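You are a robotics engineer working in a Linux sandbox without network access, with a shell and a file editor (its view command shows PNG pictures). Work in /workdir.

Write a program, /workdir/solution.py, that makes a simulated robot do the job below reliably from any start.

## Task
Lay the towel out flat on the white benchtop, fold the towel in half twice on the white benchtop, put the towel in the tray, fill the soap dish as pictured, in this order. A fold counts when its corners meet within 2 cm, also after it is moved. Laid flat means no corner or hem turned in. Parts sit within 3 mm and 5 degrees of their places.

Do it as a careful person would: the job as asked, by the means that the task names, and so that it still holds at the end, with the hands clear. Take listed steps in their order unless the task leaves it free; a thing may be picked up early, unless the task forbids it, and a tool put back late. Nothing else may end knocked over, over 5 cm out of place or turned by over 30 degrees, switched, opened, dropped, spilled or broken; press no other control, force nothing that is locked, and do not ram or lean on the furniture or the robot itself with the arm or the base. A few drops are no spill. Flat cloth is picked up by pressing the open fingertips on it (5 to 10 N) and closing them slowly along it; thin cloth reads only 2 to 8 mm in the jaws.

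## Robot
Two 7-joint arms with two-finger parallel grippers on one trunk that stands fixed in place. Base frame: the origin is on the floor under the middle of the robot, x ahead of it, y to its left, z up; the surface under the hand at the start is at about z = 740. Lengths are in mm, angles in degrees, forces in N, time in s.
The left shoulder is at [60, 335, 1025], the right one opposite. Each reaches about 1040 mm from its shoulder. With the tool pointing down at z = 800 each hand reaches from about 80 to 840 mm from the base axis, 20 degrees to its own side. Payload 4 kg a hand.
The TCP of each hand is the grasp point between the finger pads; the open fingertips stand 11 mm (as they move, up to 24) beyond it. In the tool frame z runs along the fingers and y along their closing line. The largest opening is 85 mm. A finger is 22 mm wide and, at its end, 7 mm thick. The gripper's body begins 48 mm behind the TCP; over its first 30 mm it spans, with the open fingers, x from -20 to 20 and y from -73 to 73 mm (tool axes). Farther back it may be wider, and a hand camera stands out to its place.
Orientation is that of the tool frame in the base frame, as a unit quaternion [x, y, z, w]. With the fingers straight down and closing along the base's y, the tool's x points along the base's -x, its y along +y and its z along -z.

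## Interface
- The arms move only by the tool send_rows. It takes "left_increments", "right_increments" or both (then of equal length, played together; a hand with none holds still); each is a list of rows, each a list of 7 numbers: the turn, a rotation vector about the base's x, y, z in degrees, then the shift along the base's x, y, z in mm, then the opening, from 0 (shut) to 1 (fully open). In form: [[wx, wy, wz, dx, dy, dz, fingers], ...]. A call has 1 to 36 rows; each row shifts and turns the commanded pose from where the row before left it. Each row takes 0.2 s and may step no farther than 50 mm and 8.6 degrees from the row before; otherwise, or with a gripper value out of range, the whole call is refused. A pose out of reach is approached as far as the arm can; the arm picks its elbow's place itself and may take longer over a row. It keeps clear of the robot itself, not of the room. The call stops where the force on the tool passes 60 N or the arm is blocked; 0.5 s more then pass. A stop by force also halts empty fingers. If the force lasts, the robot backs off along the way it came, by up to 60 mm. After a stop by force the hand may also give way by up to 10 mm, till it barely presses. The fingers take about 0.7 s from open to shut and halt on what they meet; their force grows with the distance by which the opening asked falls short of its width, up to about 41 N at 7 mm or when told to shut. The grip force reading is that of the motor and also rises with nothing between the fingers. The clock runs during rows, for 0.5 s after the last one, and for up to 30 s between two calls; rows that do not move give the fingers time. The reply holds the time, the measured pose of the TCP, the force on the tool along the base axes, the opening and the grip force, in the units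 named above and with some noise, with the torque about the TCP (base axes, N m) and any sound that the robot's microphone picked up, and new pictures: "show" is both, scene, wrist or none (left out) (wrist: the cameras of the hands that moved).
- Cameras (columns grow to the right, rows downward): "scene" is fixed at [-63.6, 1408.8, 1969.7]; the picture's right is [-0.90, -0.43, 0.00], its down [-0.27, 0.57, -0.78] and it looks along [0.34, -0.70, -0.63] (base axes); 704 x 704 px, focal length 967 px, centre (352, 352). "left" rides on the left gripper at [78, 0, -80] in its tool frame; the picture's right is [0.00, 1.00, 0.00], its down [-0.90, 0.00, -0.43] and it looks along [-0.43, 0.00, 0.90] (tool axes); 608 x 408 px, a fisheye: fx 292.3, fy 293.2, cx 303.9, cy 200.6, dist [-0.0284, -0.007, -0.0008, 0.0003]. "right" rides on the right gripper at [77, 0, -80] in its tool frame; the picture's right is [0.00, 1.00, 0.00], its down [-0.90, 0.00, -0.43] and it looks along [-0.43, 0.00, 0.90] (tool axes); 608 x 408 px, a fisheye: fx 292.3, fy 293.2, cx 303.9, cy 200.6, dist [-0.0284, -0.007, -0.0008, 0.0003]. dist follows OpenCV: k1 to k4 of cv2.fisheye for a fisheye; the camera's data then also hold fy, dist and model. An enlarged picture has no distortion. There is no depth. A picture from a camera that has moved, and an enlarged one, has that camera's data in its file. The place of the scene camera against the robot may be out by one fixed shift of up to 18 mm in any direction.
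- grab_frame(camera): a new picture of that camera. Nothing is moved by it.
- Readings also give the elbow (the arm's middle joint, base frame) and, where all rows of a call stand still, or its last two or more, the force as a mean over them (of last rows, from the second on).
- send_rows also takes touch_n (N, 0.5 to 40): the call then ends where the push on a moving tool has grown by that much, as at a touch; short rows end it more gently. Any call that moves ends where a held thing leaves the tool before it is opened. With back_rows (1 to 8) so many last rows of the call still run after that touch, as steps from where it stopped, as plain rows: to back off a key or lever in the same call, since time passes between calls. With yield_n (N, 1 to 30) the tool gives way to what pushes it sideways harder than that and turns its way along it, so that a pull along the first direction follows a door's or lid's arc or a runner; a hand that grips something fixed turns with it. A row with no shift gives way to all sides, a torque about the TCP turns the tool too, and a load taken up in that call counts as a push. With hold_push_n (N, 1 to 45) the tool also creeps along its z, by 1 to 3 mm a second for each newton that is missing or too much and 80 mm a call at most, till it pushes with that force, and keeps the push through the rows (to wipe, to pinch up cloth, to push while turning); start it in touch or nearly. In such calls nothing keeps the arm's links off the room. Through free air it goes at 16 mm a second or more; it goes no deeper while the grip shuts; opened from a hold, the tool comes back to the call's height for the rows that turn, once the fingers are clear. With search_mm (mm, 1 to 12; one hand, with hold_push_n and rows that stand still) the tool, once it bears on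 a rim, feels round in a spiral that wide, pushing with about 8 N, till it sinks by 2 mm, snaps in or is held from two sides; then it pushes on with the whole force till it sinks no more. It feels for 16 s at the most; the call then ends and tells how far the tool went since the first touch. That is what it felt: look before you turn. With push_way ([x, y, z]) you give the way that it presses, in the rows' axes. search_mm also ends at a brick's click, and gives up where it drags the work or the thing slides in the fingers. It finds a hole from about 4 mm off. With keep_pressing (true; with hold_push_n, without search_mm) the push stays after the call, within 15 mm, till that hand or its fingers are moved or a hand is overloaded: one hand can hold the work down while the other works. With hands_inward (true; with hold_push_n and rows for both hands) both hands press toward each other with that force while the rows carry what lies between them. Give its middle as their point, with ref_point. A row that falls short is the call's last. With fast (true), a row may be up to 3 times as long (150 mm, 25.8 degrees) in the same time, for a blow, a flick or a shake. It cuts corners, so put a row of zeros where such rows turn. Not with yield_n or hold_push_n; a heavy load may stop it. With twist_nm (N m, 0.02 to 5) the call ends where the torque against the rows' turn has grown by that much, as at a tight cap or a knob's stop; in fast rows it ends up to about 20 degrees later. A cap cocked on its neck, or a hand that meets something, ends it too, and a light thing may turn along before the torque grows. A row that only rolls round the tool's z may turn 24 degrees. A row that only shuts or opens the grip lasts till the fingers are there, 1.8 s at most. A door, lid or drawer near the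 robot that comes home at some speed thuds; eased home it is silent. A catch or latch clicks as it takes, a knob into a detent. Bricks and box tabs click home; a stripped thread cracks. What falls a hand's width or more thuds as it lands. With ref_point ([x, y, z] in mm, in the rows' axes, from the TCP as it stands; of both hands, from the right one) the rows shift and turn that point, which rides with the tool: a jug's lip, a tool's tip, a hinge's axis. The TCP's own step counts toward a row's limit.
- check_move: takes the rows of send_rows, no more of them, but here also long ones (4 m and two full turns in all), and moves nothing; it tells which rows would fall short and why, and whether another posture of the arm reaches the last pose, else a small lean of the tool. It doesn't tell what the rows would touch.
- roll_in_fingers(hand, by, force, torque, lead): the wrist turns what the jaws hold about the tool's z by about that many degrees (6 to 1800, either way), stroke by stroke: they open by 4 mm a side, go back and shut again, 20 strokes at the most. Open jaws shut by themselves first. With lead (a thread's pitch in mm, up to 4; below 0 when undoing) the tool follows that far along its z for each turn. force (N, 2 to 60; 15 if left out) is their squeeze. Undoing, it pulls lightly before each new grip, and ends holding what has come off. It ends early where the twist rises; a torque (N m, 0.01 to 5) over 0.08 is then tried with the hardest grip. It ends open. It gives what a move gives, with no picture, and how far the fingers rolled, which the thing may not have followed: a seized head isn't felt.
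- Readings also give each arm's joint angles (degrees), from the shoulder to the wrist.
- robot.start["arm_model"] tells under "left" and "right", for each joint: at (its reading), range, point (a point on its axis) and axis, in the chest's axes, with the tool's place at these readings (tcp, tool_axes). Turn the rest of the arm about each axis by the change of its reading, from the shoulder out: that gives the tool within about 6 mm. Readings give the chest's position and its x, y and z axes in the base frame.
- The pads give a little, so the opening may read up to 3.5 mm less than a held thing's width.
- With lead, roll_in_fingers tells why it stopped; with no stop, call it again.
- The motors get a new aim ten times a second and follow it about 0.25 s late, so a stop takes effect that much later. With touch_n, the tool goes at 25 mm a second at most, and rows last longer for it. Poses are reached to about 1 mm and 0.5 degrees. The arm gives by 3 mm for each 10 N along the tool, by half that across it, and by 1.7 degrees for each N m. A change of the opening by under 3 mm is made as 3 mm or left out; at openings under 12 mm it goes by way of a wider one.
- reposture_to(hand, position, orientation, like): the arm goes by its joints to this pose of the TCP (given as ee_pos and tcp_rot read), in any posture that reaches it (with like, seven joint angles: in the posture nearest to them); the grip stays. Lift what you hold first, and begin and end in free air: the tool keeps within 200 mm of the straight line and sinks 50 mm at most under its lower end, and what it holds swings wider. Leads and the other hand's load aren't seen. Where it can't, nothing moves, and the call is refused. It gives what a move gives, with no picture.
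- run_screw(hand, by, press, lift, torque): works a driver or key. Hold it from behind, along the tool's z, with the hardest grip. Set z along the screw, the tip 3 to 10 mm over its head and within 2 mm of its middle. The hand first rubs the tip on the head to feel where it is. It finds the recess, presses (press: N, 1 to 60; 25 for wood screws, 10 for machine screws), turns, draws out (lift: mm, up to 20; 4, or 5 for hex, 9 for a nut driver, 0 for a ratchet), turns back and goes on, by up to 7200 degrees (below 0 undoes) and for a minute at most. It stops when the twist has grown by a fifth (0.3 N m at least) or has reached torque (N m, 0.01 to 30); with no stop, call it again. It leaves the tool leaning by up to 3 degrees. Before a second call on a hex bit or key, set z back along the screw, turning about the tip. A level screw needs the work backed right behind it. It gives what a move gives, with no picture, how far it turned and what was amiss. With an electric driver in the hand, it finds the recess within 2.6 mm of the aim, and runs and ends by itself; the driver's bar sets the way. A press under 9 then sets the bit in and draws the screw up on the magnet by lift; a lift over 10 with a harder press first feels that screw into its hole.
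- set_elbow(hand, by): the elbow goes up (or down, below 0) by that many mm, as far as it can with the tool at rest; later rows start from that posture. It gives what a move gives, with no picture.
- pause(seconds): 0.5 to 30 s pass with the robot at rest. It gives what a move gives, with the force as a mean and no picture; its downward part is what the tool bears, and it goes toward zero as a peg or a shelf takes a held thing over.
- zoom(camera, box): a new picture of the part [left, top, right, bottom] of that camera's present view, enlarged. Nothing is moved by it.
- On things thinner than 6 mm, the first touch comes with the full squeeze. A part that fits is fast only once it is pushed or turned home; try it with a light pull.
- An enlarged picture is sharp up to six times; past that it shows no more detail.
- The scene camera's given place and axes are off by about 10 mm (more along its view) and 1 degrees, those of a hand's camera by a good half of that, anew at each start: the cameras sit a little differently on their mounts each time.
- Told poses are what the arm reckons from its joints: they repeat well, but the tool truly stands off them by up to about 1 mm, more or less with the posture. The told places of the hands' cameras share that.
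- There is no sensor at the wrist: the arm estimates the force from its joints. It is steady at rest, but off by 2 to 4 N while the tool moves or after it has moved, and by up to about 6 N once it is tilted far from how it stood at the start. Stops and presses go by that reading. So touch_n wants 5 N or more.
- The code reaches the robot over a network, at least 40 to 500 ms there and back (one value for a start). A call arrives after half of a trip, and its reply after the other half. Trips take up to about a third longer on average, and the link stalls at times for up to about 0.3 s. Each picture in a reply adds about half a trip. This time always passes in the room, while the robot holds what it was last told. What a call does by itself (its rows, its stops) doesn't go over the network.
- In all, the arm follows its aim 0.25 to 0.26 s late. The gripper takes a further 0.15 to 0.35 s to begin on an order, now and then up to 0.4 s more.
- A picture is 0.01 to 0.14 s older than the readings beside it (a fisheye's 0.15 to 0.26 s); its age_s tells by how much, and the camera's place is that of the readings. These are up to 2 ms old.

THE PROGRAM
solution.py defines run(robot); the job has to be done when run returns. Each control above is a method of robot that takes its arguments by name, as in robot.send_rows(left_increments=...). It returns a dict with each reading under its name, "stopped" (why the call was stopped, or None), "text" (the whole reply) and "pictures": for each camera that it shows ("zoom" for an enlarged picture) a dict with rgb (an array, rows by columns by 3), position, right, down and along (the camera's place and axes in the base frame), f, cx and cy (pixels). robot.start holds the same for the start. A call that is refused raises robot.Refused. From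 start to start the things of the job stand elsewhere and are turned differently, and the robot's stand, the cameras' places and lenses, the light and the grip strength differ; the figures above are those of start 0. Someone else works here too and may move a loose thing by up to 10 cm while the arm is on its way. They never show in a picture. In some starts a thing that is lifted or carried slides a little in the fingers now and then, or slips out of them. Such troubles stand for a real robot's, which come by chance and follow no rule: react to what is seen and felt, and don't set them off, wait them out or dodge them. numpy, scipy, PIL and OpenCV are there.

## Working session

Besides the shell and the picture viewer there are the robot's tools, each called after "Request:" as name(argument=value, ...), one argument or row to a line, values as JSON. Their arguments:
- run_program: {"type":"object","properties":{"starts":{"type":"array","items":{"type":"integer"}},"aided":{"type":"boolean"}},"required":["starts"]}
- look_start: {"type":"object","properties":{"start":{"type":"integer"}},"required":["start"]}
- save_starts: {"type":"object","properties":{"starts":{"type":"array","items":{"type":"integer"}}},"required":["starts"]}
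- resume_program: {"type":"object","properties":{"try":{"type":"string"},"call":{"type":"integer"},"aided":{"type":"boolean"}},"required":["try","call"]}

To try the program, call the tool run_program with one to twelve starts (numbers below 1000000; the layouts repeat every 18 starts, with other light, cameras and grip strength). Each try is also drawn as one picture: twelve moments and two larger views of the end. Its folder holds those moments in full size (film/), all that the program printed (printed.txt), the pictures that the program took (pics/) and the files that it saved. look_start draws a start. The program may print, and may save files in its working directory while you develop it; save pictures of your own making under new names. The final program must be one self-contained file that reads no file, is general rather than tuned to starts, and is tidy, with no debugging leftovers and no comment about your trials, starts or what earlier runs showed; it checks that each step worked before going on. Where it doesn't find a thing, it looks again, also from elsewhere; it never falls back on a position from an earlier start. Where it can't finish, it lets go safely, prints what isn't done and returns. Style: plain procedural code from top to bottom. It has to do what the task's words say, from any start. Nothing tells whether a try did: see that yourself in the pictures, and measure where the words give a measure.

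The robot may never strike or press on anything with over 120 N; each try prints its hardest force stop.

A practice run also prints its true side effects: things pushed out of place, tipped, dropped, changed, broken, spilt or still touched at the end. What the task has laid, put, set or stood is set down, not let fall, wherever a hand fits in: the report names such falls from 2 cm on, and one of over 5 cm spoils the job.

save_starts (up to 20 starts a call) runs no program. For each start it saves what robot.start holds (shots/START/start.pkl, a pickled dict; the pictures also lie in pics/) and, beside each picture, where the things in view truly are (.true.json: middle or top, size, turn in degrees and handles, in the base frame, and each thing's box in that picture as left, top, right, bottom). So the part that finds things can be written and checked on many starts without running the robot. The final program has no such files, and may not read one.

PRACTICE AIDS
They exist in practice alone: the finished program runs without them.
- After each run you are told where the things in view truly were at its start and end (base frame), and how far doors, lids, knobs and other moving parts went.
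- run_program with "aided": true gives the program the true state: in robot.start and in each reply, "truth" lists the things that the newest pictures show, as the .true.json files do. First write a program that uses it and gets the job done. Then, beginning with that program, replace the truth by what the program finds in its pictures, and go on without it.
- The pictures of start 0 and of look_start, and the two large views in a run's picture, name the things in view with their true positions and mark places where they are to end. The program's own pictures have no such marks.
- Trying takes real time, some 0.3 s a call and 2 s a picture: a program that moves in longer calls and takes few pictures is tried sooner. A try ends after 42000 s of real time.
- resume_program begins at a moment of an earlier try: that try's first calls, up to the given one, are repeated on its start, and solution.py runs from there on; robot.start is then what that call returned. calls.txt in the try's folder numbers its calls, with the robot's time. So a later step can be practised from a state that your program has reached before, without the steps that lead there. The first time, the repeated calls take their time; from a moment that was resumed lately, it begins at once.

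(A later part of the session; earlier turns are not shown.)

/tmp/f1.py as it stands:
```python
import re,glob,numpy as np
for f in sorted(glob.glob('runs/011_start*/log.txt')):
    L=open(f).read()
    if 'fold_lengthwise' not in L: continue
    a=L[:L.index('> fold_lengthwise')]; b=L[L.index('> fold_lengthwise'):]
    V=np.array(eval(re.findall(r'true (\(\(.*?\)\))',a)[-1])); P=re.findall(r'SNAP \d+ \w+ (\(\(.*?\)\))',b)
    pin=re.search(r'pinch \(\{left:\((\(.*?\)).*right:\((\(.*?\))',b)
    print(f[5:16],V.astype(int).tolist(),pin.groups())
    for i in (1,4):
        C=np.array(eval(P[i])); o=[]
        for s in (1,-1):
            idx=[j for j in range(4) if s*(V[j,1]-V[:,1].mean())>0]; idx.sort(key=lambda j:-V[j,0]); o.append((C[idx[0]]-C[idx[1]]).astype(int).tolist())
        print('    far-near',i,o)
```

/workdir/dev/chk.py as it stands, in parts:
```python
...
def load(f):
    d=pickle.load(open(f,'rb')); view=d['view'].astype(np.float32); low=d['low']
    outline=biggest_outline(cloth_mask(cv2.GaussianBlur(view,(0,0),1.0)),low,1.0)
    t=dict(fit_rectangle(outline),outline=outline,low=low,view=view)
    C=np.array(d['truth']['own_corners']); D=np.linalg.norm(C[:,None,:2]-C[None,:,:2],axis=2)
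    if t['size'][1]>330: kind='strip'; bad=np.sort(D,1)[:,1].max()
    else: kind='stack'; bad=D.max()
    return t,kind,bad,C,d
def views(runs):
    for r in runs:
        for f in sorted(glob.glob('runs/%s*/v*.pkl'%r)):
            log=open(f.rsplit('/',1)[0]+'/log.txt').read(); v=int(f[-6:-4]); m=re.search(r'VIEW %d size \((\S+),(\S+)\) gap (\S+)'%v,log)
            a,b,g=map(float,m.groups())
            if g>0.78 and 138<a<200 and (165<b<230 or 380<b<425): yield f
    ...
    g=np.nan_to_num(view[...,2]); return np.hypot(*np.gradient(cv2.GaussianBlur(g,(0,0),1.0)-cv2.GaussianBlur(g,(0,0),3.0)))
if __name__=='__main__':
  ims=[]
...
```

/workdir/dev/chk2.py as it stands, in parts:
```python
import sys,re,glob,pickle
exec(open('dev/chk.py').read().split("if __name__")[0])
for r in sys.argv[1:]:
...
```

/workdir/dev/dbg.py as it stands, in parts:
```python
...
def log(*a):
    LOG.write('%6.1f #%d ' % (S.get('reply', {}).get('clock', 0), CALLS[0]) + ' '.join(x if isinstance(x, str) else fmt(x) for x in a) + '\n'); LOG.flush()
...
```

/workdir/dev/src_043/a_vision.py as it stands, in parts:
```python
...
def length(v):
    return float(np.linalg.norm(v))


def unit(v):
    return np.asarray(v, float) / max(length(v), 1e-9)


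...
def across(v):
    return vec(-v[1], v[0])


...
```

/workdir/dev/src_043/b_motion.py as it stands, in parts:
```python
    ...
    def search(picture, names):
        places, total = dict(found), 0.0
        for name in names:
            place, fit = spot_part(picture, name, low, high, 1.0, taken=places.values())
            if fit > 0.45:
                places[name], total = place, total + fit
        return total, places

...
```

View /workdir/view/m.png

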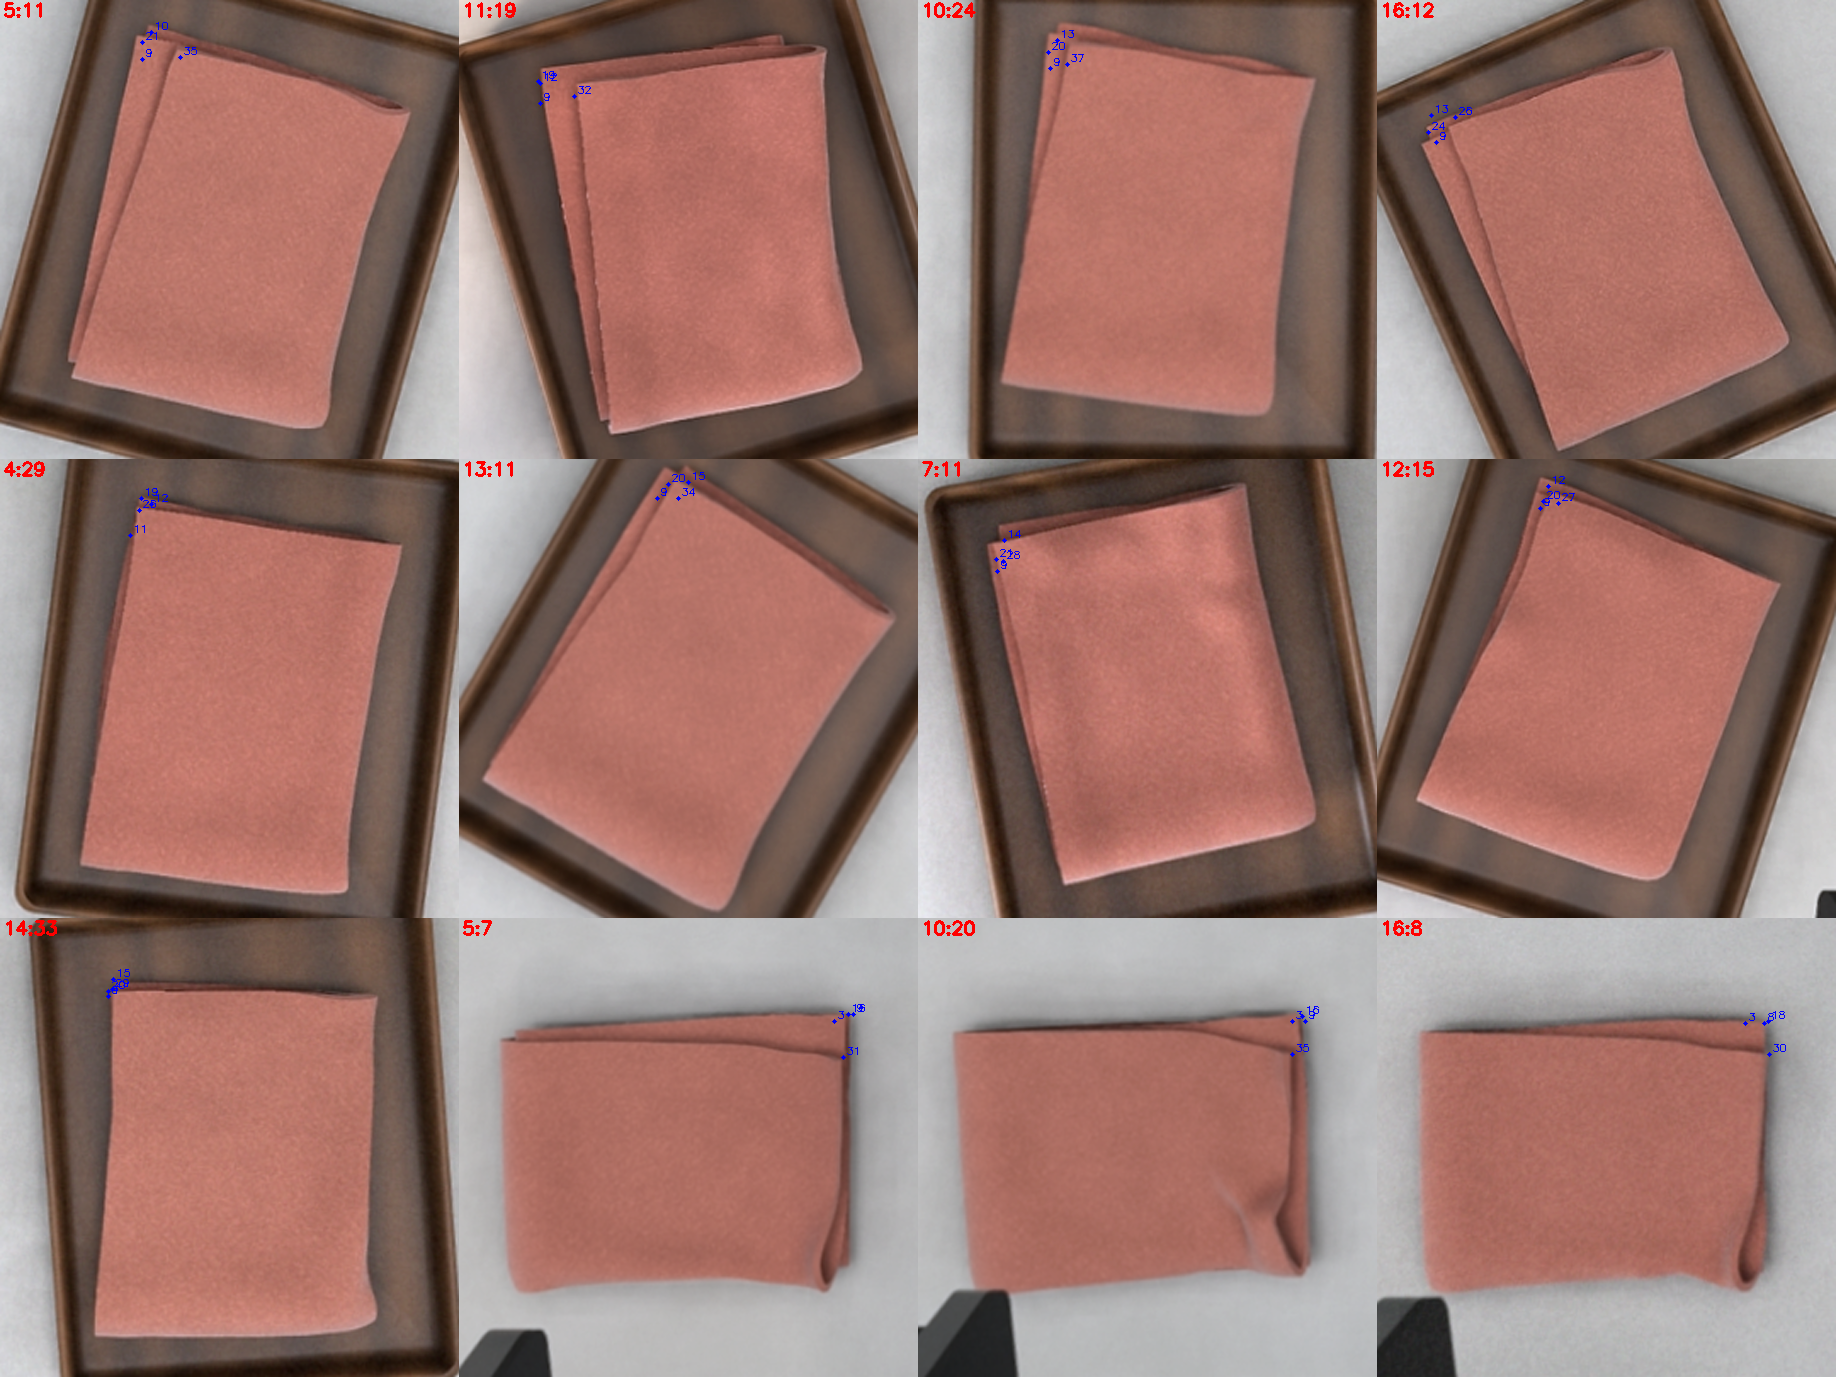

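```bash
cd /workdir && cat > dev/stage.py <<'E'
import sys,re,glob,numpy as np
np.set_printoptions(suppress=True,precision=0,linewidth=220)
def corners(l): return np.array(eval(re.search(r'(\(\(.*?\)\))',l.split('true')[-1]).group(1)),float)
def f(v): return '(%3.0f,%3.0f)'%tuple(v)
def spread(C): return max(np.linalg.norm(a[:2]-b[:2]) for a in C for b in C)
for run in sys.argv[1:]:
  for d in sorted(glob.glob('runs/%s*'%run)):
    L=open(d+'/log.txt').read().split('\n'); ids=None
    for i,l in enumerate(L):
        nxt=lambda: next((x for x in L[i:] if 'VIEW' in x and 'true ((' in x),None)
        prv=lambda: corners([x for x in L[:i] if 'VIEW' in x][-1])
        if '> fold_lengthwise' in l:
            C=prv(); o=np.argsort(C[:,0]); (T1,T0),(B1,B0)=sorted(o[:2],key=lambda k:-C[k,1]),sorted(o[2:],key=lambda k:-C[k,1]); ids=(B0,T0,T1,B1)
            if not nxt(): continue
            A=corners(nxt()); w=(A[B1]-A[B0])[:2]; w/=np.linalg.norm(w); M=np.array([[w[1],-w[0]],-w])
            print(d[5:],'hems near %.0f far %.0f'%(np.linalg.norm(C[T1]-C[T0]),np.linalg.norm(C[B1]-C[B0])),'F1 (x,-y) T1-B1',f(M@(A[T1]-A[B1])[:2]),'T0-B0',f(M@(A[T0]-A[B0])[:2]))
        if ids and '> fold_across' in l and nxt():
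            A=prv(); w=(A[B1]-A[B0])[:2]; w/=np.linalg.norm(w); M=np.array([[w[1],-w[0]],-w]); pre='T1-B1'+f(M@(A[T1]-A[B1])[:2])+' T0-B0'+f(M@(A[T0]-A[B0])[:2])
            A=corners(nxt()); print('     F2 from',pre,'-> B0,T1,B1 - T0',*[f(M@(A[k]-A[T0])[:2]) for k in (B0,T1,B1)],'spread %.0f'%spread(A))
        if ids and '> put_in_tray' in l:
            j=next((k for k in range(i,len(L)) if 'lies_folded' in L[k] or 'layer_left_behind () -> True' in L[k]),None)
            if j is None or 'layer' in L[j]: continue
            way=np.array(eval(re.search(r'way:(\(.*?\))',l).group(1))); way*=-np.sign(way[1]); M=np.array([[-way[1],way[0]],way]); A=prv()
            print('         before tray',*[f(M@(A[k]-A[T0])[:2]) for k in (B0,T1,B1)],'spread %.0f'%spread(A),end=' ')
            import pickle; v=int(re.search(r'VIEW (\d+)',L[j-1]).group(1)); b=np.radians(pickle.load(open(d+'/v%02d.pkl'%v,'rb'))['tray'][1]); way=np.array([np.cos(b),np.sin(b)]); M=np.array([[-way[1],way[0]],way]); A=corners(L[j-1])
            print(' in tray',*[f(M@(A[k]-A[T0])[:2]) for k in (B0,T1,B1)],'spread %.0f'%spread(A),L[j].split()[-1])
E
python dev/stage.py 043; python - <<'E'
import pickle
print(pickle.load(open('/workdir/runs/043_start5/v11.pkl','rb'))['truth'])
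E
```

```text
043_start10 hems near 387 far 395 F1 (x,-y) T1-B1 ( 11, 19) T0-B0 ( -0,  8)
     F2 from T1-B1( 11, 18) T0-B0( -1,  8) -> B0,T1,B1 - T0 (  0, -8) (  3, -2) (-19, -9) spread 23
         before tray (  0, -8) (  3, -2) (-18, -9) spread 22  in tray (  4,-16) (  5, -7) ( -6,-14) spread 16 True
043_start11 hems near 395 far 388 F1 (x,-y) T1-B1 (-46, 16) T0-B0 (  4, 13)
043_start11 hems near 398 far 387 F1 (x,-y) T1-B1 ( 19, 15) T0-B0 ( -7, 14)
     F2 from T1-B1( 18, 15) T0-B0( -7, 13) -> B0,T1,B1 - T0 (  6,-13) ( -0,  7) (-22, -4) spread 29
         before tray (  6,-13) (  0,  6) (-20, -6) spread 27  in tray (  3,-12) (  1,  1) (-17,-13) spread 23 True
043_start12 hems near 387 far 398 F1 (x,-y) T1-B1 ( 16, 22) T0-B0 (  3, -1)
     F2 from T1-B1( 15, 22) T0-B0(  3, -1) -> B0,T1,B1 - T0 ( -3, -0) ( -5, -0) (-19,  3) spread 19
         before tray ( -4,  1) ( -5, -0) (-18,  3) spread 18  in tray (  1,-14) (  0, -9) ( -9, -8) spread 14 True
043_start13 hems near 396 far 380 F1 (x,-y) T1-B1 ( 12, 10) T0-B0 ( -4, 15)
     F2 from T1-B1( 13,  9) T0-B0( -7, 15) -> B0,T1,B1 - T0 (  6,-15) (  4, -1) ( -6,-10) spread 16
         before tray (  6,-14) (  4, -1) ( -6,-10) spread 15  in tray ( 11,-17) ( 10, -7) (  1,-11) spread 20 True
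043_start14 hems near 397 far 378 F1 (x,-y) T1-B1 ( 23, 18) T0-B0 ( -2, 20)
     F2 from T1-B1( 23, 18) T0-B0( -2, 19) -> B0,T1,B1 - T0 (  3,-19) (  3, -5) (-26, -4) spread 33
043_start14 hems near 384 far 397 F1 (x,-y) T1-B1 (  5, 19) T0-B0 (  1,  2)
     F2 from T1-B1(  4, 19) T0-B0( -0,  1) -> B0,T1,B1 - T0 ( -1, -0) ( -1,  1) ( -2,  1) spread 2
         before tray ( -2, -1) ( -1,  0) ( -2,  0) spread 2  in tray (  4,-10) (  3, -7) (  1, -6) spread 10 True
         before tray (  1, -6) (  0, -3) (  1, -2) spread 6  in tray (  4,-10) (  3, -7) (  1, -6) spread 10 True
043_start15 hems near 384 far 397 F1 (x,-y) T1-B1 (-49, 21) T0-B0 ( -6,  3)
043_start15 hems near 391 far 390 F1 (x,-y) T1-B1 (-47,  9) T0-B0 (-63,  9)
043_start15 hems near 398 far 387 F1 (x,-y) T1-B1 ( 11, 13) T0-B0 (  3, 10)
     F2 from T1-B1( 12, 12) T0-B0(  3,  9) -> B0,T1,B1 - T0 ( -2,-10) (  2,  1) (-14,-19) spread 26
043_start16 hems near 385 far 398 F1 (x,-y) T1-B1 ( 20, 21) T0-B0 ( -0, 11)
     F2 from T1-B1( 19, 22) T0-B0( -0, 11) -> B0,T1,B1 - T0 (  0,-11) (  1,  2) (-18,  2) spread 23
         before tray (  0,-11) (  1,  2) (-17,  3) spread 22  in tray (  4,-16) (  6, -8) (-12, -7) spread 19 True
043_start17 hems near 383 far 393 F1 (x,-y) T1-B1 ( 21, 20) T0-B0 (  4,  8)
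     F2 from T1-B1( 21, 21) T0-B0(  4,  8) -> B0,T1,B1 - T0 ( -4, -9) (  1,  0) (-26, -3) spread 27
043_start2 hems near 398 far 387 F1 (x,-y) T1-B1 (-39, 13) T0-B0 (-63, 10)
043_start2 hems near 379 far 399 F1 (x,-y) T1-B1 (-51, 12) T0-B0 (-62,  2)
043_start4 hems near 398 far 387 F1 (x,-y) T1-B1 (  3, 14) T0-B0 (-69,  3)
043_start4 hems near 395 far 387 F1 (x,-y) T1-B1 (  5, 14) T0-B0 ( -3, 10)
     F2 from T1-B1(  5, 14) T0-B0( -4, 10) -> B0,T1,B1 - T0 (  3,-10) ( -4,  9) (  1, -4) spread 20
         before tray (  4,-10) ( -5,  9) (  2, -5) spread 20  in tray ( 10,-19) (  6,  3) (  7, -4) spread 23 True
043_start5 hems near 396 far 383 F1 (x,-y) T1-B1 ( 17, 17) T0-B0 (  4, 11)
     F2 from T1-B1( 17, 18) T0-B0(  4, 11) -> B0,T1,B1 - T0 ( -4,-11) (  0, -3) (-25, -7) spread 26
         before tray ( -4,-10) (  0, -3) (-24, -6) spread 25  in tray (  1,-17) (  3, -7) (-20,-10) spread 24 True
043_start7 hems near 397 far 387 F1 (x,-y) T1-B1 (  4, 16) T0-B0 ( -3, 11)
     F2 from T1-B1(  4, 16) T0-B0( -4, 12) -> B0,T1,B1 - T0 (  4,-12) (  1,  2) (  0,  0) spread 14
         before tray (  3,-12) ( -0,  2) (  0,  0) spread 14  in tray (  7,-17) (  7,-10) (  3,-12) spread 18 True
{'name': 'towel', 'centre': [414.0, 276.0, 758.0], 'corners': [[530.0, 322.0, 750.0], [335.0, 365.0, 767.0], [304.0, 225.0, 761.0], [481.0, 181.0, 777.0]], 'top_z': 780.0, 'own_corners': [[515.0, 305.0, 775.0], [514.0, 327.0, 749.0], [530.0, 322.0, 750.0], [524.0, 327.0, 761.0]], 'lies_open': 0.26}
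```

```bash
cd /workdir && python dev/stage.py 037 | grep -v "^   "; python dev/f1.py 037 | cut -c1-260
```

```text
037_start0 hems near 398 far 389 F1 (x,-y) T1-B1 (  3, 12) T0-B0 (-75,  5)
037_start0 hems near 397 far 381 F1 (x,-y) T1-B1 (  1, 13) T0-B0 ( -3, 14)
037_start1 hems near 394 far 390 F1 (x,-y) T1-B1 (  7, 14) T0-B0 ( -3,  7)
037_start12 hems near 389 far 392 F1 (x,-y) T1-B1 (  5, 12) T0-B0 ( -1,  5)
037_start16 hems near 377 far 399 F1 (x,-y) T1-B1 ( -7, 15) T0-B0 (  2, -7)
037_start16 hems near 394 far 379 F1 (x,-y) T1-B1 (  2, 12) T0-B0 ( -3, 14)
037_start2 hems near 387 far 397 F1 (x,-y) T1-B1 ( 11, 17) T0-B0 ( -3,  1)
037_start3 hems near 382 far 394 F1 (x,-y) T1-B1 ( -8, 19) T0-B0 (-14, -0)
037_start3 hems near 396 far 380 F1 (x,-y) T1-B1 ( -8,  4) T0-B0 ( -0,  9)
037_start4 hems near 397 far 383 F1 (x,-y) T1-B1 (  5, 16) T0-B0 ( -4, 11)
037_start5 hems near 396 far 387 F1 (x,-y) T1-B1 (  5, 15) T0-B0 ( -3, 11)
037_start5 hems near 395 far 381 F1 (x,-y) T1-B1 (  4, 11) T0-B0 ( -1, 13)
037_start6 hems near 384 far 395 F1 (x,-y) T1-B1 (  3, 17) T0-B0 ( -5, -1)
037_start6 hems near 395 far 380 F1 (x,-y) T1-B1 ( 10,  7) T0-B0 ( -2,  8)
037_start7 hems near 396 far 381 F1 (x,-y) T1-B1 (  4,  6) T0-B0 ( -6,  9)
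037_start8 hems near 383 far 397 F1 (x,-y) T1-B1 (  7, 18) T0-B0 (  2,  0)
037_start9 hems near 397 far 380 F1 (x,-y) T1-B1 (  5,  2) T0-B0 (  1, 12)
037_start9 hems near 382 far 384 F1 (x,-y) T1-B1 (  1, 15) T0-B0 ( -0, 11)
037_start0 hems 398 389 | L side291 z3 err[0 1][1 0] grip[36 -18] w5.2 farmoved[1 0] off[ 3 -12] | R side290 z3 err[0 0][2 1] grip[35 20] w6.0 farmoved[3 0] off[-75 -6] |
037_start0 hems 397 381 | L side290 z3 err[-1 0][-1 -1] grip[36 -18] w6.0 farmoved[0 4] off[ 1 -13] | R side287 z3 err[-1 -1][4 -3] grip[33 20] w6.0 farmoved[6 -3] off[-3 -14] |
037_start1 hems 394 390 | L side295 z3 err[0 2][1 2] grip[37 -19] w4.8 farmoved[-3 4] off[ 7 -14] | R side291 z7 err[0 -1][2 0] grip[36 17] w5.6 farmoved[4 0] off[-3 -7] |
037_start12 hems 389 392 | L side291 z3 err[2 -1][1 -1] grip[38 -20] w5.9 farmoved[0 -1] off[ 5 -12] | R side290 z6 err[-1 -1][-2 -2] grip[33 17] w5.9 farmoved[1 -1] off[-1 -5] |
037_start16 hems 377 399 | L side294 z3 err[-1 3][0 1] grip[34 -17] w3.6 farmoved[0 0] off[-7 -15] | R side280 z3 err[-1 -1][0 2] grip[35 17] w4.0 farmoved[4 1] off[2 7] |
037_start16 hems 394 379 | L side290 z6 err[-1 2][2 -1] grip[35 -17] w6.4 farmoved[-1 6] off[ 2 -12] | R side288 z3 err[1 -2][3 -2] grip[35 18] w5.2 farmoved[6 -3] off[-3 -14] |
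037_start2 hems 387 397 | L side288 z3 err[1 0][1 -0] grip[37 -19] w6.0 farmoved[-2 -1] off[11 -17] | R side292 z3 err[-1 -4][0 -1] grip[35 13] w6.4 farmoved[-1 -1] off[-3 -1] |
037_start3 hems 382 394 | L side290 z3 err[-5 3][-2 3] grip[33 -16] w6.5 farmoved[-1 0] off[-7 -19] | R side292 z5 err[-2 -1][3 -2] grip[33 18] w6.8 farmoved[0 -1] off[-14 0] |
037_start3 hems 396 380 | L side290 z5 err[-5 0][-1 0] grip[30 -19] w7.5 farmoved[-1 4] off[-8 -4] | R side285 z3 err[0 -4][6 -1] grip[35 14] w4.1 farmoved[6 -1] off[0 -9] |
037_start4 hems 397 383 | L side293 z3 err[-2 -1][-4 0] grip[34 -20] w8.4 farmoved[-10 9] off[ 6 -16] | R side287 z3 err[0 0][2 0] grip[35 20] w5.6 farmoved[5 -1] off[-3 -11] |
037_start5 hems 396 387 | L side285 z8 err[-2 3][-1 -5] grip[34 -15] w4.9 farmoved[2 1] off[ 5 -15] | R side290 z8 err[-1 0][4 1] grip[37 19] w4.1 farmoved[8 -2] off[-3 -11] |
037_start5 hems 395 381 | L side289 z7 err[-3 1][-1 -0] grip[33 -19] w5.9 farmoved[-2 5] off[ 4 -11] | R side284 z3 err[0 -2][3 -2] grip[36 17] w5.9 farmoved[7 0] off[-1 -13] |
037_start6 hems 384 395 | L side283 z3 err[-4 1][1 -1] grip[33 -17] w3.9 farmoved[0 0] off[ 3 -17] | R side295 z4 err[1 -1][1 -2] grip[35 19] w6.3 farmoved[-2 -1] off[-5 1] |
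037_start6 hems 395 380 | L side291 z3 err[0 1][5 1] grip[37 -21] w3.9 farmoved[1 1] off[10 -7] | R side287 z5 err[-2 -1][3 1] grip[34 17] w6.9 farmoved[3 -4] off[-2 -8] |
037_start7 hems 396 381 | L side295 z3 err[-1 0][-1 0] grip[36 -19] w6.5 farmoved[-2 0] off[4 -6] | R side280 z10 err[-2 -1][2 -2] grip[34 18] w5.7 farmoved[10 -5] off[-6 -9] |
037_start8 hems 383 397 | L side282 z3 err[1 -1][2 4] grip[37 -18] w5.6 farmoved[0 0] off[ 7 -18] | R side295 z3 err[4 0][2 -1] grip[42 18] w4.0 farmoved[2 0] off[2 0] |
037_start9 hems 397 380 | L side286 z3 err[1 -1][3 -2] grip[35 -24] w5.3 farmoved[1 -1] off[5 -2] | R side293 z7 err[-2 0][0 -1] grip[35 18] w4.8 farmoved[0 -3] off[ 0 -12] |
037_start9 hems 382 384 | L side282 z34 err[284 -4][2 0] grip[29 -7] w4.1 farmoved[0 0] off[ 0 -15] | R side296 z3 err[0 -2][-2 0] grip[37 15] w4.1 farmoved[-2 -4] off[-1 -11] |
```

```bash
cd /workdir && cat dev/chk.py; cat > dev/topc.py <<'E'
import sys,re,glob,pickle
exec(open('dev/chk.py').read().split("if __name__")[0])
def top_corner(towel, corner, u, v, least=0.012):
    outline = towel['outline']
    tips = [outline[(outline @ unit(u * a + v * b) - 10*(np.linalg.norm(outline-corner,axis=1)>45)*99).argmax()] for a, b in ((2, 1), (1, 1), (1, 2))]
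    light = np.nan_to_num(towel['view'][..., 2])
    sharp = np.stack(np.gradient(cv2.GaussianBlur(light, (0, 0), 1.0) - cv2.GaussianBlur(light, (0, 0), 4.0)), -1)
    mask = cv2.GaussianBlur(cv2.fillPoly(np.zeros(light.shape, np.float32), [(outline - towel['low'])[:, ::-1].astype(np.int32)], 1), (0, 0), 1.0)
    rim = np.stack(np.gradient(mask), -1)
    deep = cv2.erode((mask > 0.5).astype(np.uint8), np.ones((7, 7), np.uint8))[..., None]
    grad = np.where(deep, sharp, 0.15 * rim).astype(np.float32)
    s, t = np.mgrid[-8:36, -8:36].astype(float)
    cand = tips[1] - s[..., None] * u - t[..., None] * v
    fits = []
    for side, inward in ((-u, -v), (-v, -u)):
        best = np.full(s.shape, -9.0)
        for slant in np.arange(-0.36, 0.37, 0.06):
            pts = (cand[:, :, None] + np.arange(3, 40, 2.0)[:, None] * (side + slant * inward) - towel['low']).astype(np.float32).reshape(len(s), -1, 2)
            r = (cv2.remap(grad, pts[..., 1], pts[..., 0], cv2.INTER_LINEAR) @ inward).reshape(*s.shape, -1)
            best = np.maximum(best, np.clip(r, -least, 1.6*least).mean(-1))
        fits.append(best)
    fit = np.minimum(*fits)
    k = np.where(fit > least, s + t, -99 + fit).argmax()
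    top = cand.reshape(-1, 2)[k] + (u + v)
    return top, tips, fit.ravel()[k]
out=[];rows=[]
for r in sys.argv[2:]:
  for f in sorted(glob.glob('runs/%s*/v*.pkl'%r)):
    log=open(f.rsplit('/',1)[0]+'/log.txt').read(); v=int(f[-6:-4]); m=re.search(r'VIEW %d size \((\S+),(\S+)\) gap (\S+)'%v,log)
    a,b,g=map(float,m.groups())
    if not (g>0.85 and (138<a<200 and (165<b<230 or 380<b<425))): continue
    t,kind,bad,C,d=load(f)
    if kind!=sys.argv[1] or bad>40: continue
    C=np.array(d['truth']['own_corners']); groups=[C] if kind=='stack' else [C[np.argsort(C[:,1])[:2]],C[np.argsort(C[:,1])[2:]]]
    for G in groups:
        c=G[:,:2].mean(0); u,w=[way*np.sign(way@(c-t['middle'])) for way in (t['way'],across(t['way']))]
        K=t['middle']+u*t['size'][1]/2+w*t['size'][0]/2
        top,tips,fit=top_corner(t,K,u,w); est=max(length(p-top) for p in tips); T=G[G[:,2].argmax(),:2]; tv=max(length(p[:2]-T) for p in G)
        sp=max(length(p[:2]-q[:2]) for p in G for q in G)
        rows.append((est,tv,sp)); print(f[5:-4],'est %.0f top-true %.0f spread %.0f fit %.3f'%(est,tv,sp,fit),'<<<' if abs(est-tv)>5 else '')
        V=np.nan_to_num(t['view']); im=(np.exp(np.stack([V[...,2]-V[...,1],V[...,2],V[...,2]+V[...,0]],-1))-10).clip(0,255).astype(np.uint8)
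        s_,t_=np.mgrid[-12:63:.4,-12:63:.4]; P=(K-s_[...,None]*u-t_[...,None]*w-t['low']).astype(np.float32); o=cv2.remap(im,P[...,1],P[...,0],cv2.INTER_CUBIC)
        px=lambda p:(int(((K-p)@w+12)/.4),int(((K-p)@u+12)/.4))
        for p in tips: cv2.circle(o,px(p),3,(0,160,0),1)
        cv2.circle(o,px(top),4,(0,255,255),1)
        for p in G: cv2.circle(o,px(p[:2]),2,(255,0,0),-1)
        cv2.putText(o,'%s %.0f/%.0f'%(f[14:-4],est,tv),(30,180),0,.5,(255,255,255),1); out.append(o)
R=np.array(rows); e=R[:,0]-R[:,1]; print('mean %.1f sd %.1f'%(e.mean(),e.std()))
cols=10
while len(out)%cols: out.append(np.zeros_like(out[0]))
cv2.imwrite('view/m.png',np.vstack([np.hstack(out[i:i+cols]) for i in range(0,len(out),cols)]))
E
python dev/topc.py stack 043 | tail -1
```

```text
import pickle,glob,sys,re
exec(open('src/a_vision.py').read())
def load(f):
    d=pickle.load(open(f,'rb')); view=d['view'].astype(np.float32); low=d['low']
    outline=biggest_outline(cloth_mask(cv2.GaussianBlur(view,(0,0),1.0)),low,1.0)
    t=dict(fit_rectangle(outline),outline=outline,low=low,view=view)
    C=np.array(d['truth']['own_corners']); D=np.linalg.norm(C[:,None,:2]-C[None,:,:2],axis=2)
    if t['size'][1]>330: kind='strip'; bad=np.sort(D,1)[:,1].max()
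    else: kind='stack'; bad=D.max()
    return t,kind,bad,C,d
def views(runs):
    for r in runs:
        for f in sorted(glob.glob('runs/%s*/v*.pkl'%r)):
            log=open(f.rsplit('/',1)[0]+'/log.txt').read(); v=int(f[-6:-4]); m=re.search(r'VIEW %d size \((\S+),(\S+)\) gap (\S+)'%v,log)
            a,b,g=map(float,m.groups())
            if g>0.78 and 138<a<200 and (165<b<230 or 380<b<425): yield f
def lines(view):
    g=np.nan_to_num(view[...,2]); return np.hypot(*np.gradient(cv2.GaussianBlur(g,(0,0),1.0)-cv2.GaussianBlur(g,(0,0),3.0)))
if __name__=='__main__':
  ims=[]
  for f in views(sys.argv[1:]):
    t,kind,bad,C,d=load(f); L=lines(t['view']); m=np.zeros(L.shape,np.uint8); cv2.fillPoly(m,[(t['outline']-t['low'])[:,::-1].astype(np.int32)],1); dist=cv2.distanceTransform(m,cv2.DIST_L2,5)
    o=[np.sort(L[dist>k])[-60] for k in (15,20,25,30,40)]
    print(f[5:-4],kind,'bad %d'%bad,t['size'].round(),'fill %.2f gap %.0f'%(cv2.contourArea(t['outline'])/np.prod(t['size']),t['gap']),'med %.4f'%np.median(L[dist>25]),np.round(o,3))
mean -0.2 sd 3.6
```

View /workdir/view/m.png

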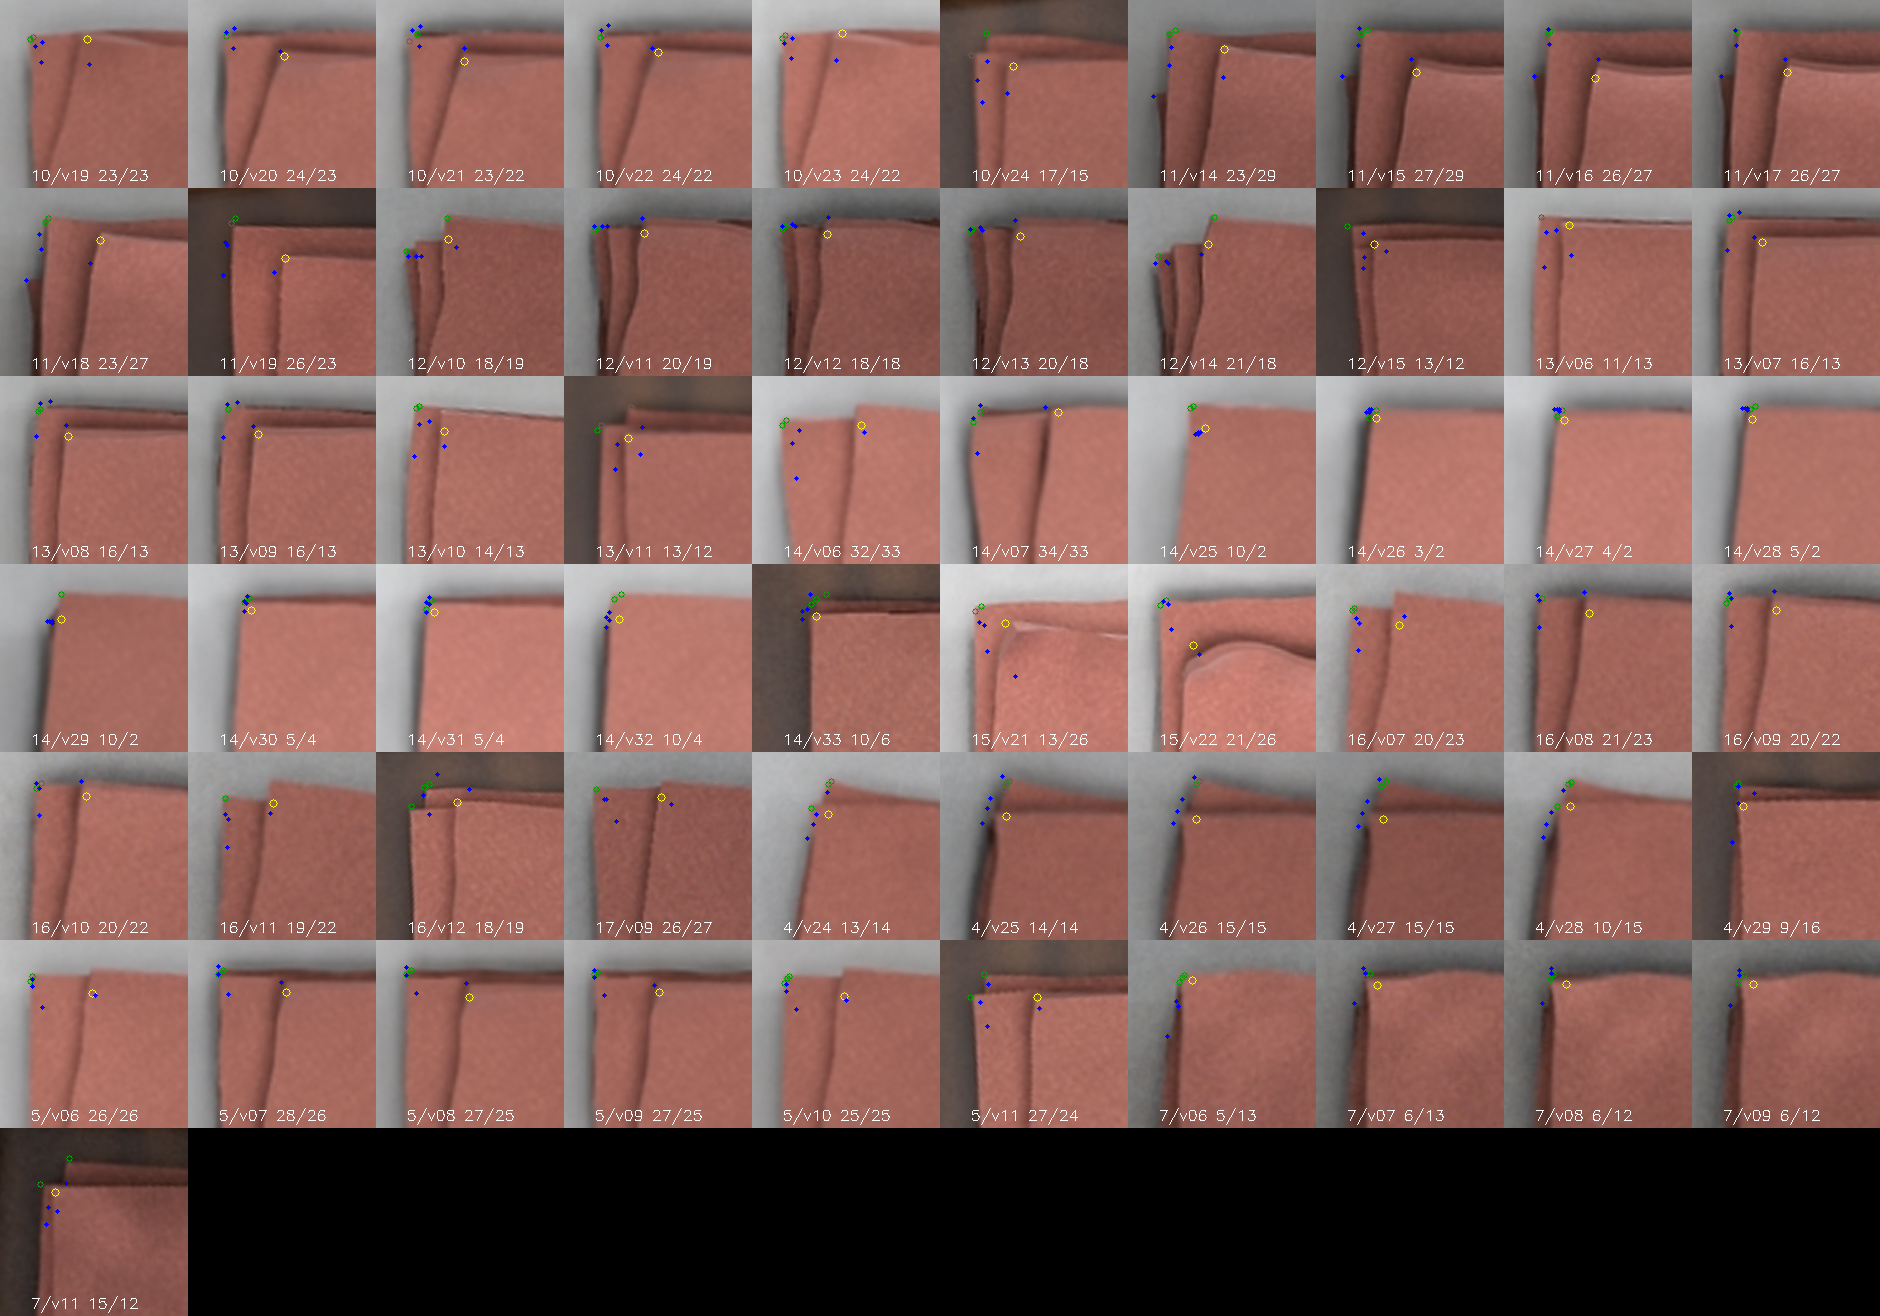

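```bash
cd /workdir && sed -i 's/\[k\] + (u + v)/[k] + 2 * (u + v)/' dev/topc.py && python dev/topc.py strip 043 | tail -1
```

```text
mean -3.8 sd 4.4
```

View /workdir/view/m.png

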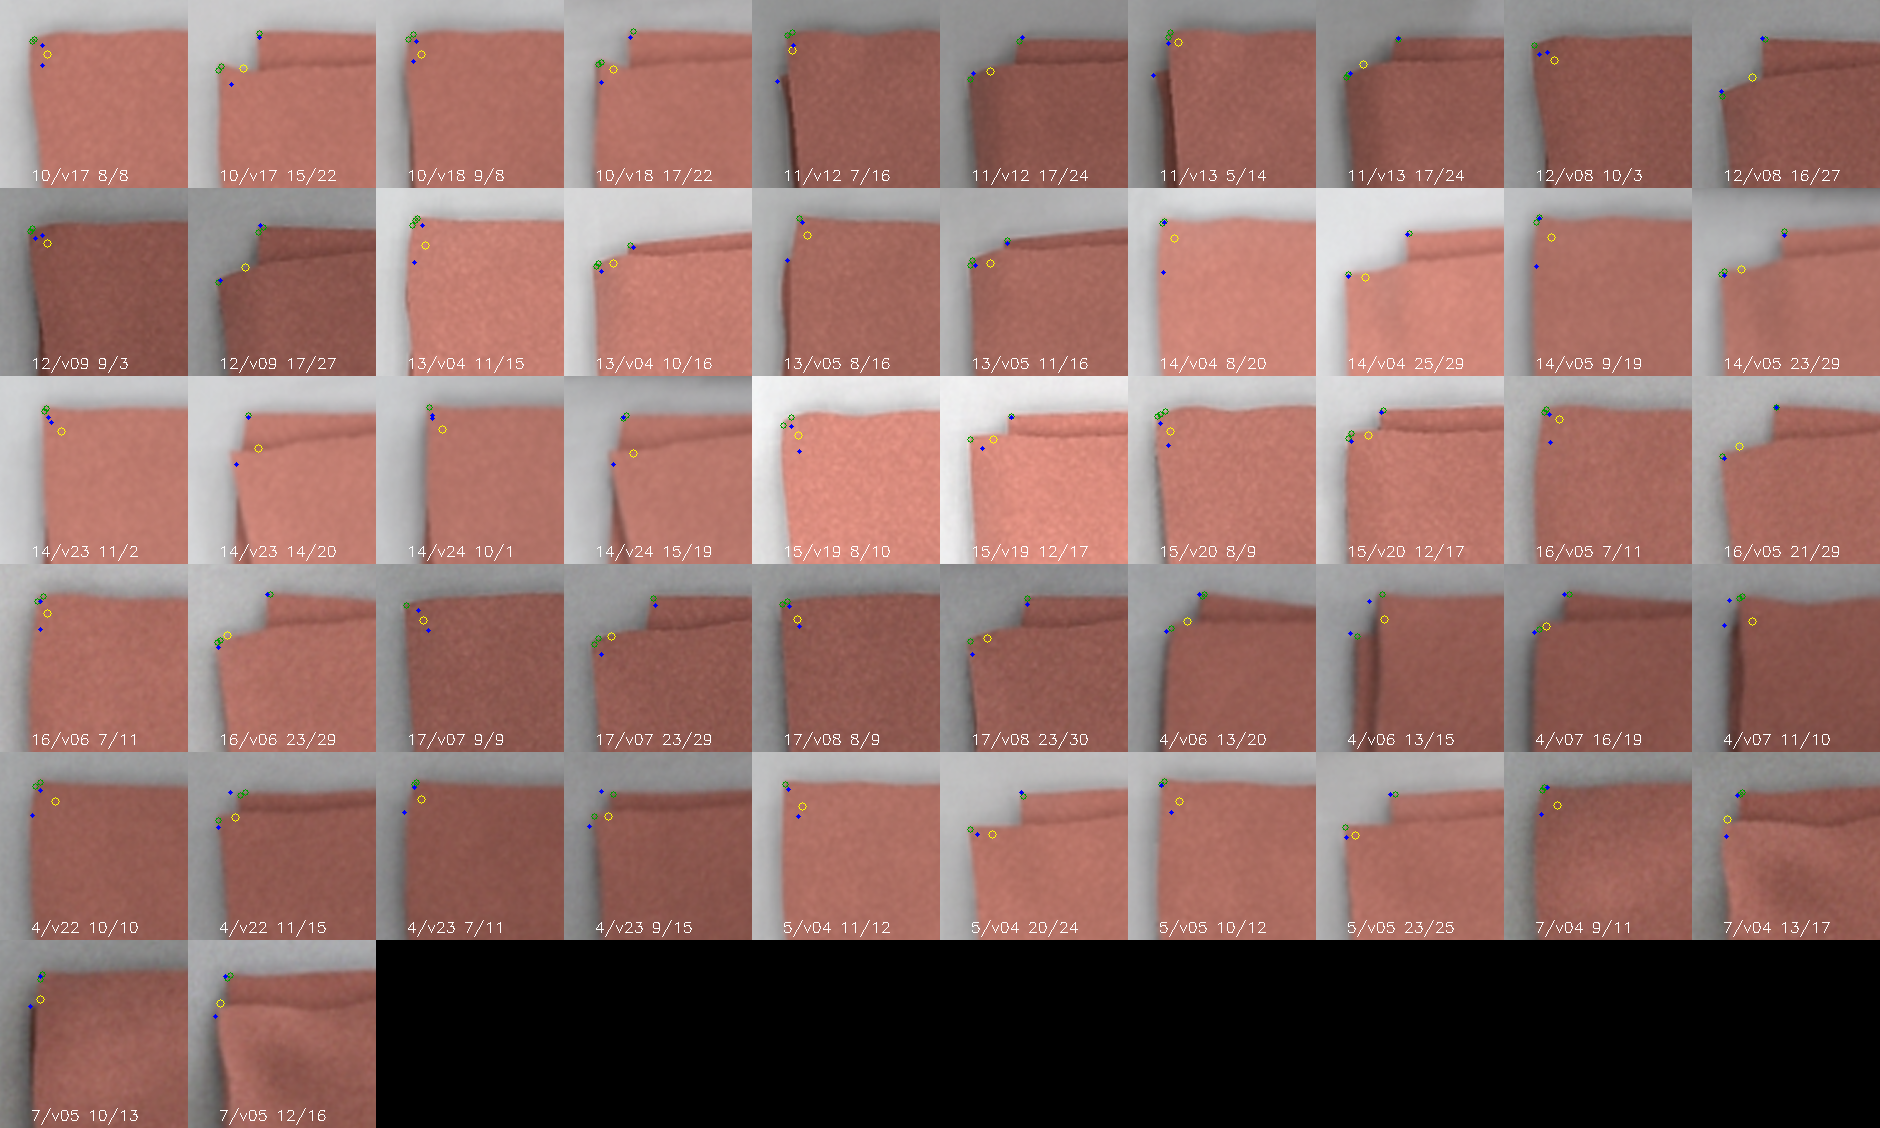

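```bash
cd /workdir && python - <<'E'
s=open('dev/topc.py').read()
s=s.replace("est=max(length(p-top) for p in tips)","est=max(length(p-q) for p in tips+[top] for q in tips)").replace("0.15 * rim","0.07 * rim").replace("((2, 1), (1, 1), (1, 2))","((2.5, 1), (1, 1), (1, 2.5))")
open('dev/topc.py','w').write(s)
E
python dev/topc.py strip 043 037| awk '{print $1,$3,$5,$7,$10}' | column -c 200;  python dev/topc.py stack 043 | awk '{print $1,$3,$5,$7,$10}' | column -c 200
```

```text
bash: column: command not found
bash: column: command not found
```

```bash
cd /workdir && python dev/topc.py strip 043 037| awk '{print $1,$3,$7,$10}' | sed 's/_start/s/' | paste - - - - - - ;  python dev/topc.py stack 043 | awk '{print $1,$3,$5,$7,$10}' | sed 's/043_start/s/'| paste - - - - - -
```

```text
043s10/v17 7 8 	043s10/v17 24 22 	043s10/v18 7 8 	043s10/v18 19 22 	043s11/v12 5 16 <<<	043s11/v12 25 24 
043s11/v13 4 14 <<<	043s11/v13 26 24 	043s12/v08 7 3 	043s12/v08 28 27 	043s12/v09 7 3 	043s12/v09 28 27 
043s13/v04 8 15 <<<	043s13/v04 18 16 	043s13/v05 8 16 <<<	043s13/v05 18 16 	043s14/v04 7 20 <<<	043s14/v04 32 29 
043s14/v05 8 19 <<<	043s14/v05 30 29 	043s14/v23 9 2 <<<	043s14/v23 17 20 	043s14/v24 8 1 <<<	043s14/v24 16 19 
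043s15/v19 5 10 <<<	043s15/v19 19 17 	043s15/v20 5 9 	043s15/v20 18 17 	043s16/v05 6 11 	043s16/v05 29 29 
043s16/v06 6 11 	043s16/v06 33 29 	043s17/v07 8 9 	043s17/v07 30 29 	043s17/v08 7 9 	043s17/v08 31 30 
043s4/v06 19 20 	043s4/v06 20 15 	043s4/v07 18 19 	043s4/v07 10 10 	043s4/v22 10 10 	043s4/v22 16 15 
043s4/v23 6 11 	043s4/v23 12 15 	043s5/v04 9 12 	043s5/v04 27 24 	043s5/v05 9 12 	043s5/v05 24 25 
043s7/v04 7 11 	043s7/v04 16 17 	043s7/v05 6 13 <<<	043s7/v05 13 16 	037s0/v21 7 14 <<<	037s0/v21 10 13 
037s0/v22 7 14 <<<	037s0/v22 10 14 	037s1/v04 7 8 	037s1/v04 16 16 	037s1/v05 12 9 	037s1/v05 11 16 <<<
037s12/v06 8 5 	037s12/v06 13 13 	037s12/v07 5 5 	037s12/v07 14 14 	037s16/v06 7 7 	037s16/v06 12 17 
037s16/v07 6 7 	037s16/v07 13 16 	037s16/v19 6 14 <<<	037s16/v19 13 12 	037s16/v20 7 16 <<<	037s16/v20 11 13 
037s2/v06 4 3 	037s2/v06 23 20 	037s2/v07 10 5 	037s2/v07 23 20 	037s3/v14 14 14 	037s3/v14 16 20 
037s3/v15 20 14 <<<	037s3/v15 16 21 <<<	037s3/v25 6 9 	037s3/v25 9 9 	037s4/v04 7 11 	037s4/v04 16 17 
037s4/v05 7 12 	037s4/v05 14 16 	037s5/v04 5 11 <<<	037s5/v04 18 16 	037s5/v05 6 11 	037s5/v05 13 17 
037s5/v17 7 13 <<<	037s5/v17 11 12 	037s5/v18 6 12 <<<	037s5/v18 10 12 	037s6/v07 8 5 	037s6/v07 14 17 
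037s6/v08 9 6 	037s6/v08 14 17 	037s6/v19 7 8 	037s6/v19 7 12 	037s6/v20 4 9 	037s6/v20 12 12 
037s7/v04 16 11 <<<	037s7/v04 10 7 	037s7/v05 16 11 	037s7/v05 7 8 	037s8/v08 4 2 	037s8/v08 21 19 
037s8/v09 4 1 	037s8/v09 15 19 	037s9/v05 7 12 <<<	037s9/v05 8 5 	037s9/v06 5 12 <<<	037s9/v06 6 6 
037s9/v20 9 11 	037s9/v20 11 15 	037s9/v21 8 11 	037s9/v21 8 15 <<<	mean sd  	
s10/v19 23 23 23 	s10/v20 23 23 23 	s10/v21 22 22 22 	s10/v22 23 22 22 	s10/v23 23 22 22 	s10/v24 16 15 16 
s11/v14 22 29 29 <<<	s11/v15 25 29 29 	s11/v16 25 27 27 	s11/v17 24 27 27 	s11/v18 22 27 27 	s11/v19 24 23 23 
s12/v10 21 19 19 	s12/v11 19 19 19 	s12/v12 17 18 18 	s12/v13 18 18 18 	s12/v14 27 18 18 <<<	s12/v15 12 12 14 
s13/v06 10 13 16 	s13/v07 14 13 16 	s13/v08 14 13 15 	s13/v09 14 13 15 	s13/v10 12 13 15 	s13/v11 16 12 20 
s14/v06 31 33 33 	s14/v07 33 33 33 	s14/v25 7 2 2 	s14/v26 4 2 2 	s14/v27 3 2 2 	s14/v28 6 2 2 
s14/v29 8 2 2 <<<	s14/v30 4 4 6 	s14/v31 4 4 6 	s14/v32 7 4 6 	s14/v33 11 6 10 <<<	s15/v21 11 26 26 <<<
s15/v22 20 26 26 <<<	s16/v07 18 23 23 	s16/v08 19 23 23 	s16/v09 19 22 22 	s16/v10 19 22 22 	s16/v11 18 22 22 
s16/v12 21 19 19 	s17/v09 26 27 27 	s4/v24 13 14 20 	s4/v25 13 14 20 	s4/v26 15 15 20 	s4/v27 14 15 20 
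s4/v28 11 15 20 	s4/v29 8 16 23 <<<	s5/v06 24 26 26 	s5/v07 27 26 26 	s5/v08 25 25 25 	s5/v09 26 25 25 
s5/v10 23 25 25 	s5/v11 26 24 24 	s7/v06 4 13 14 <<<	s7/v07 4 13 14 <<<	s7/v08 4 12 14 <<<	s7/v09 4 12 14 <<<
s7/v11 16 12 18 	mean sd   				
```

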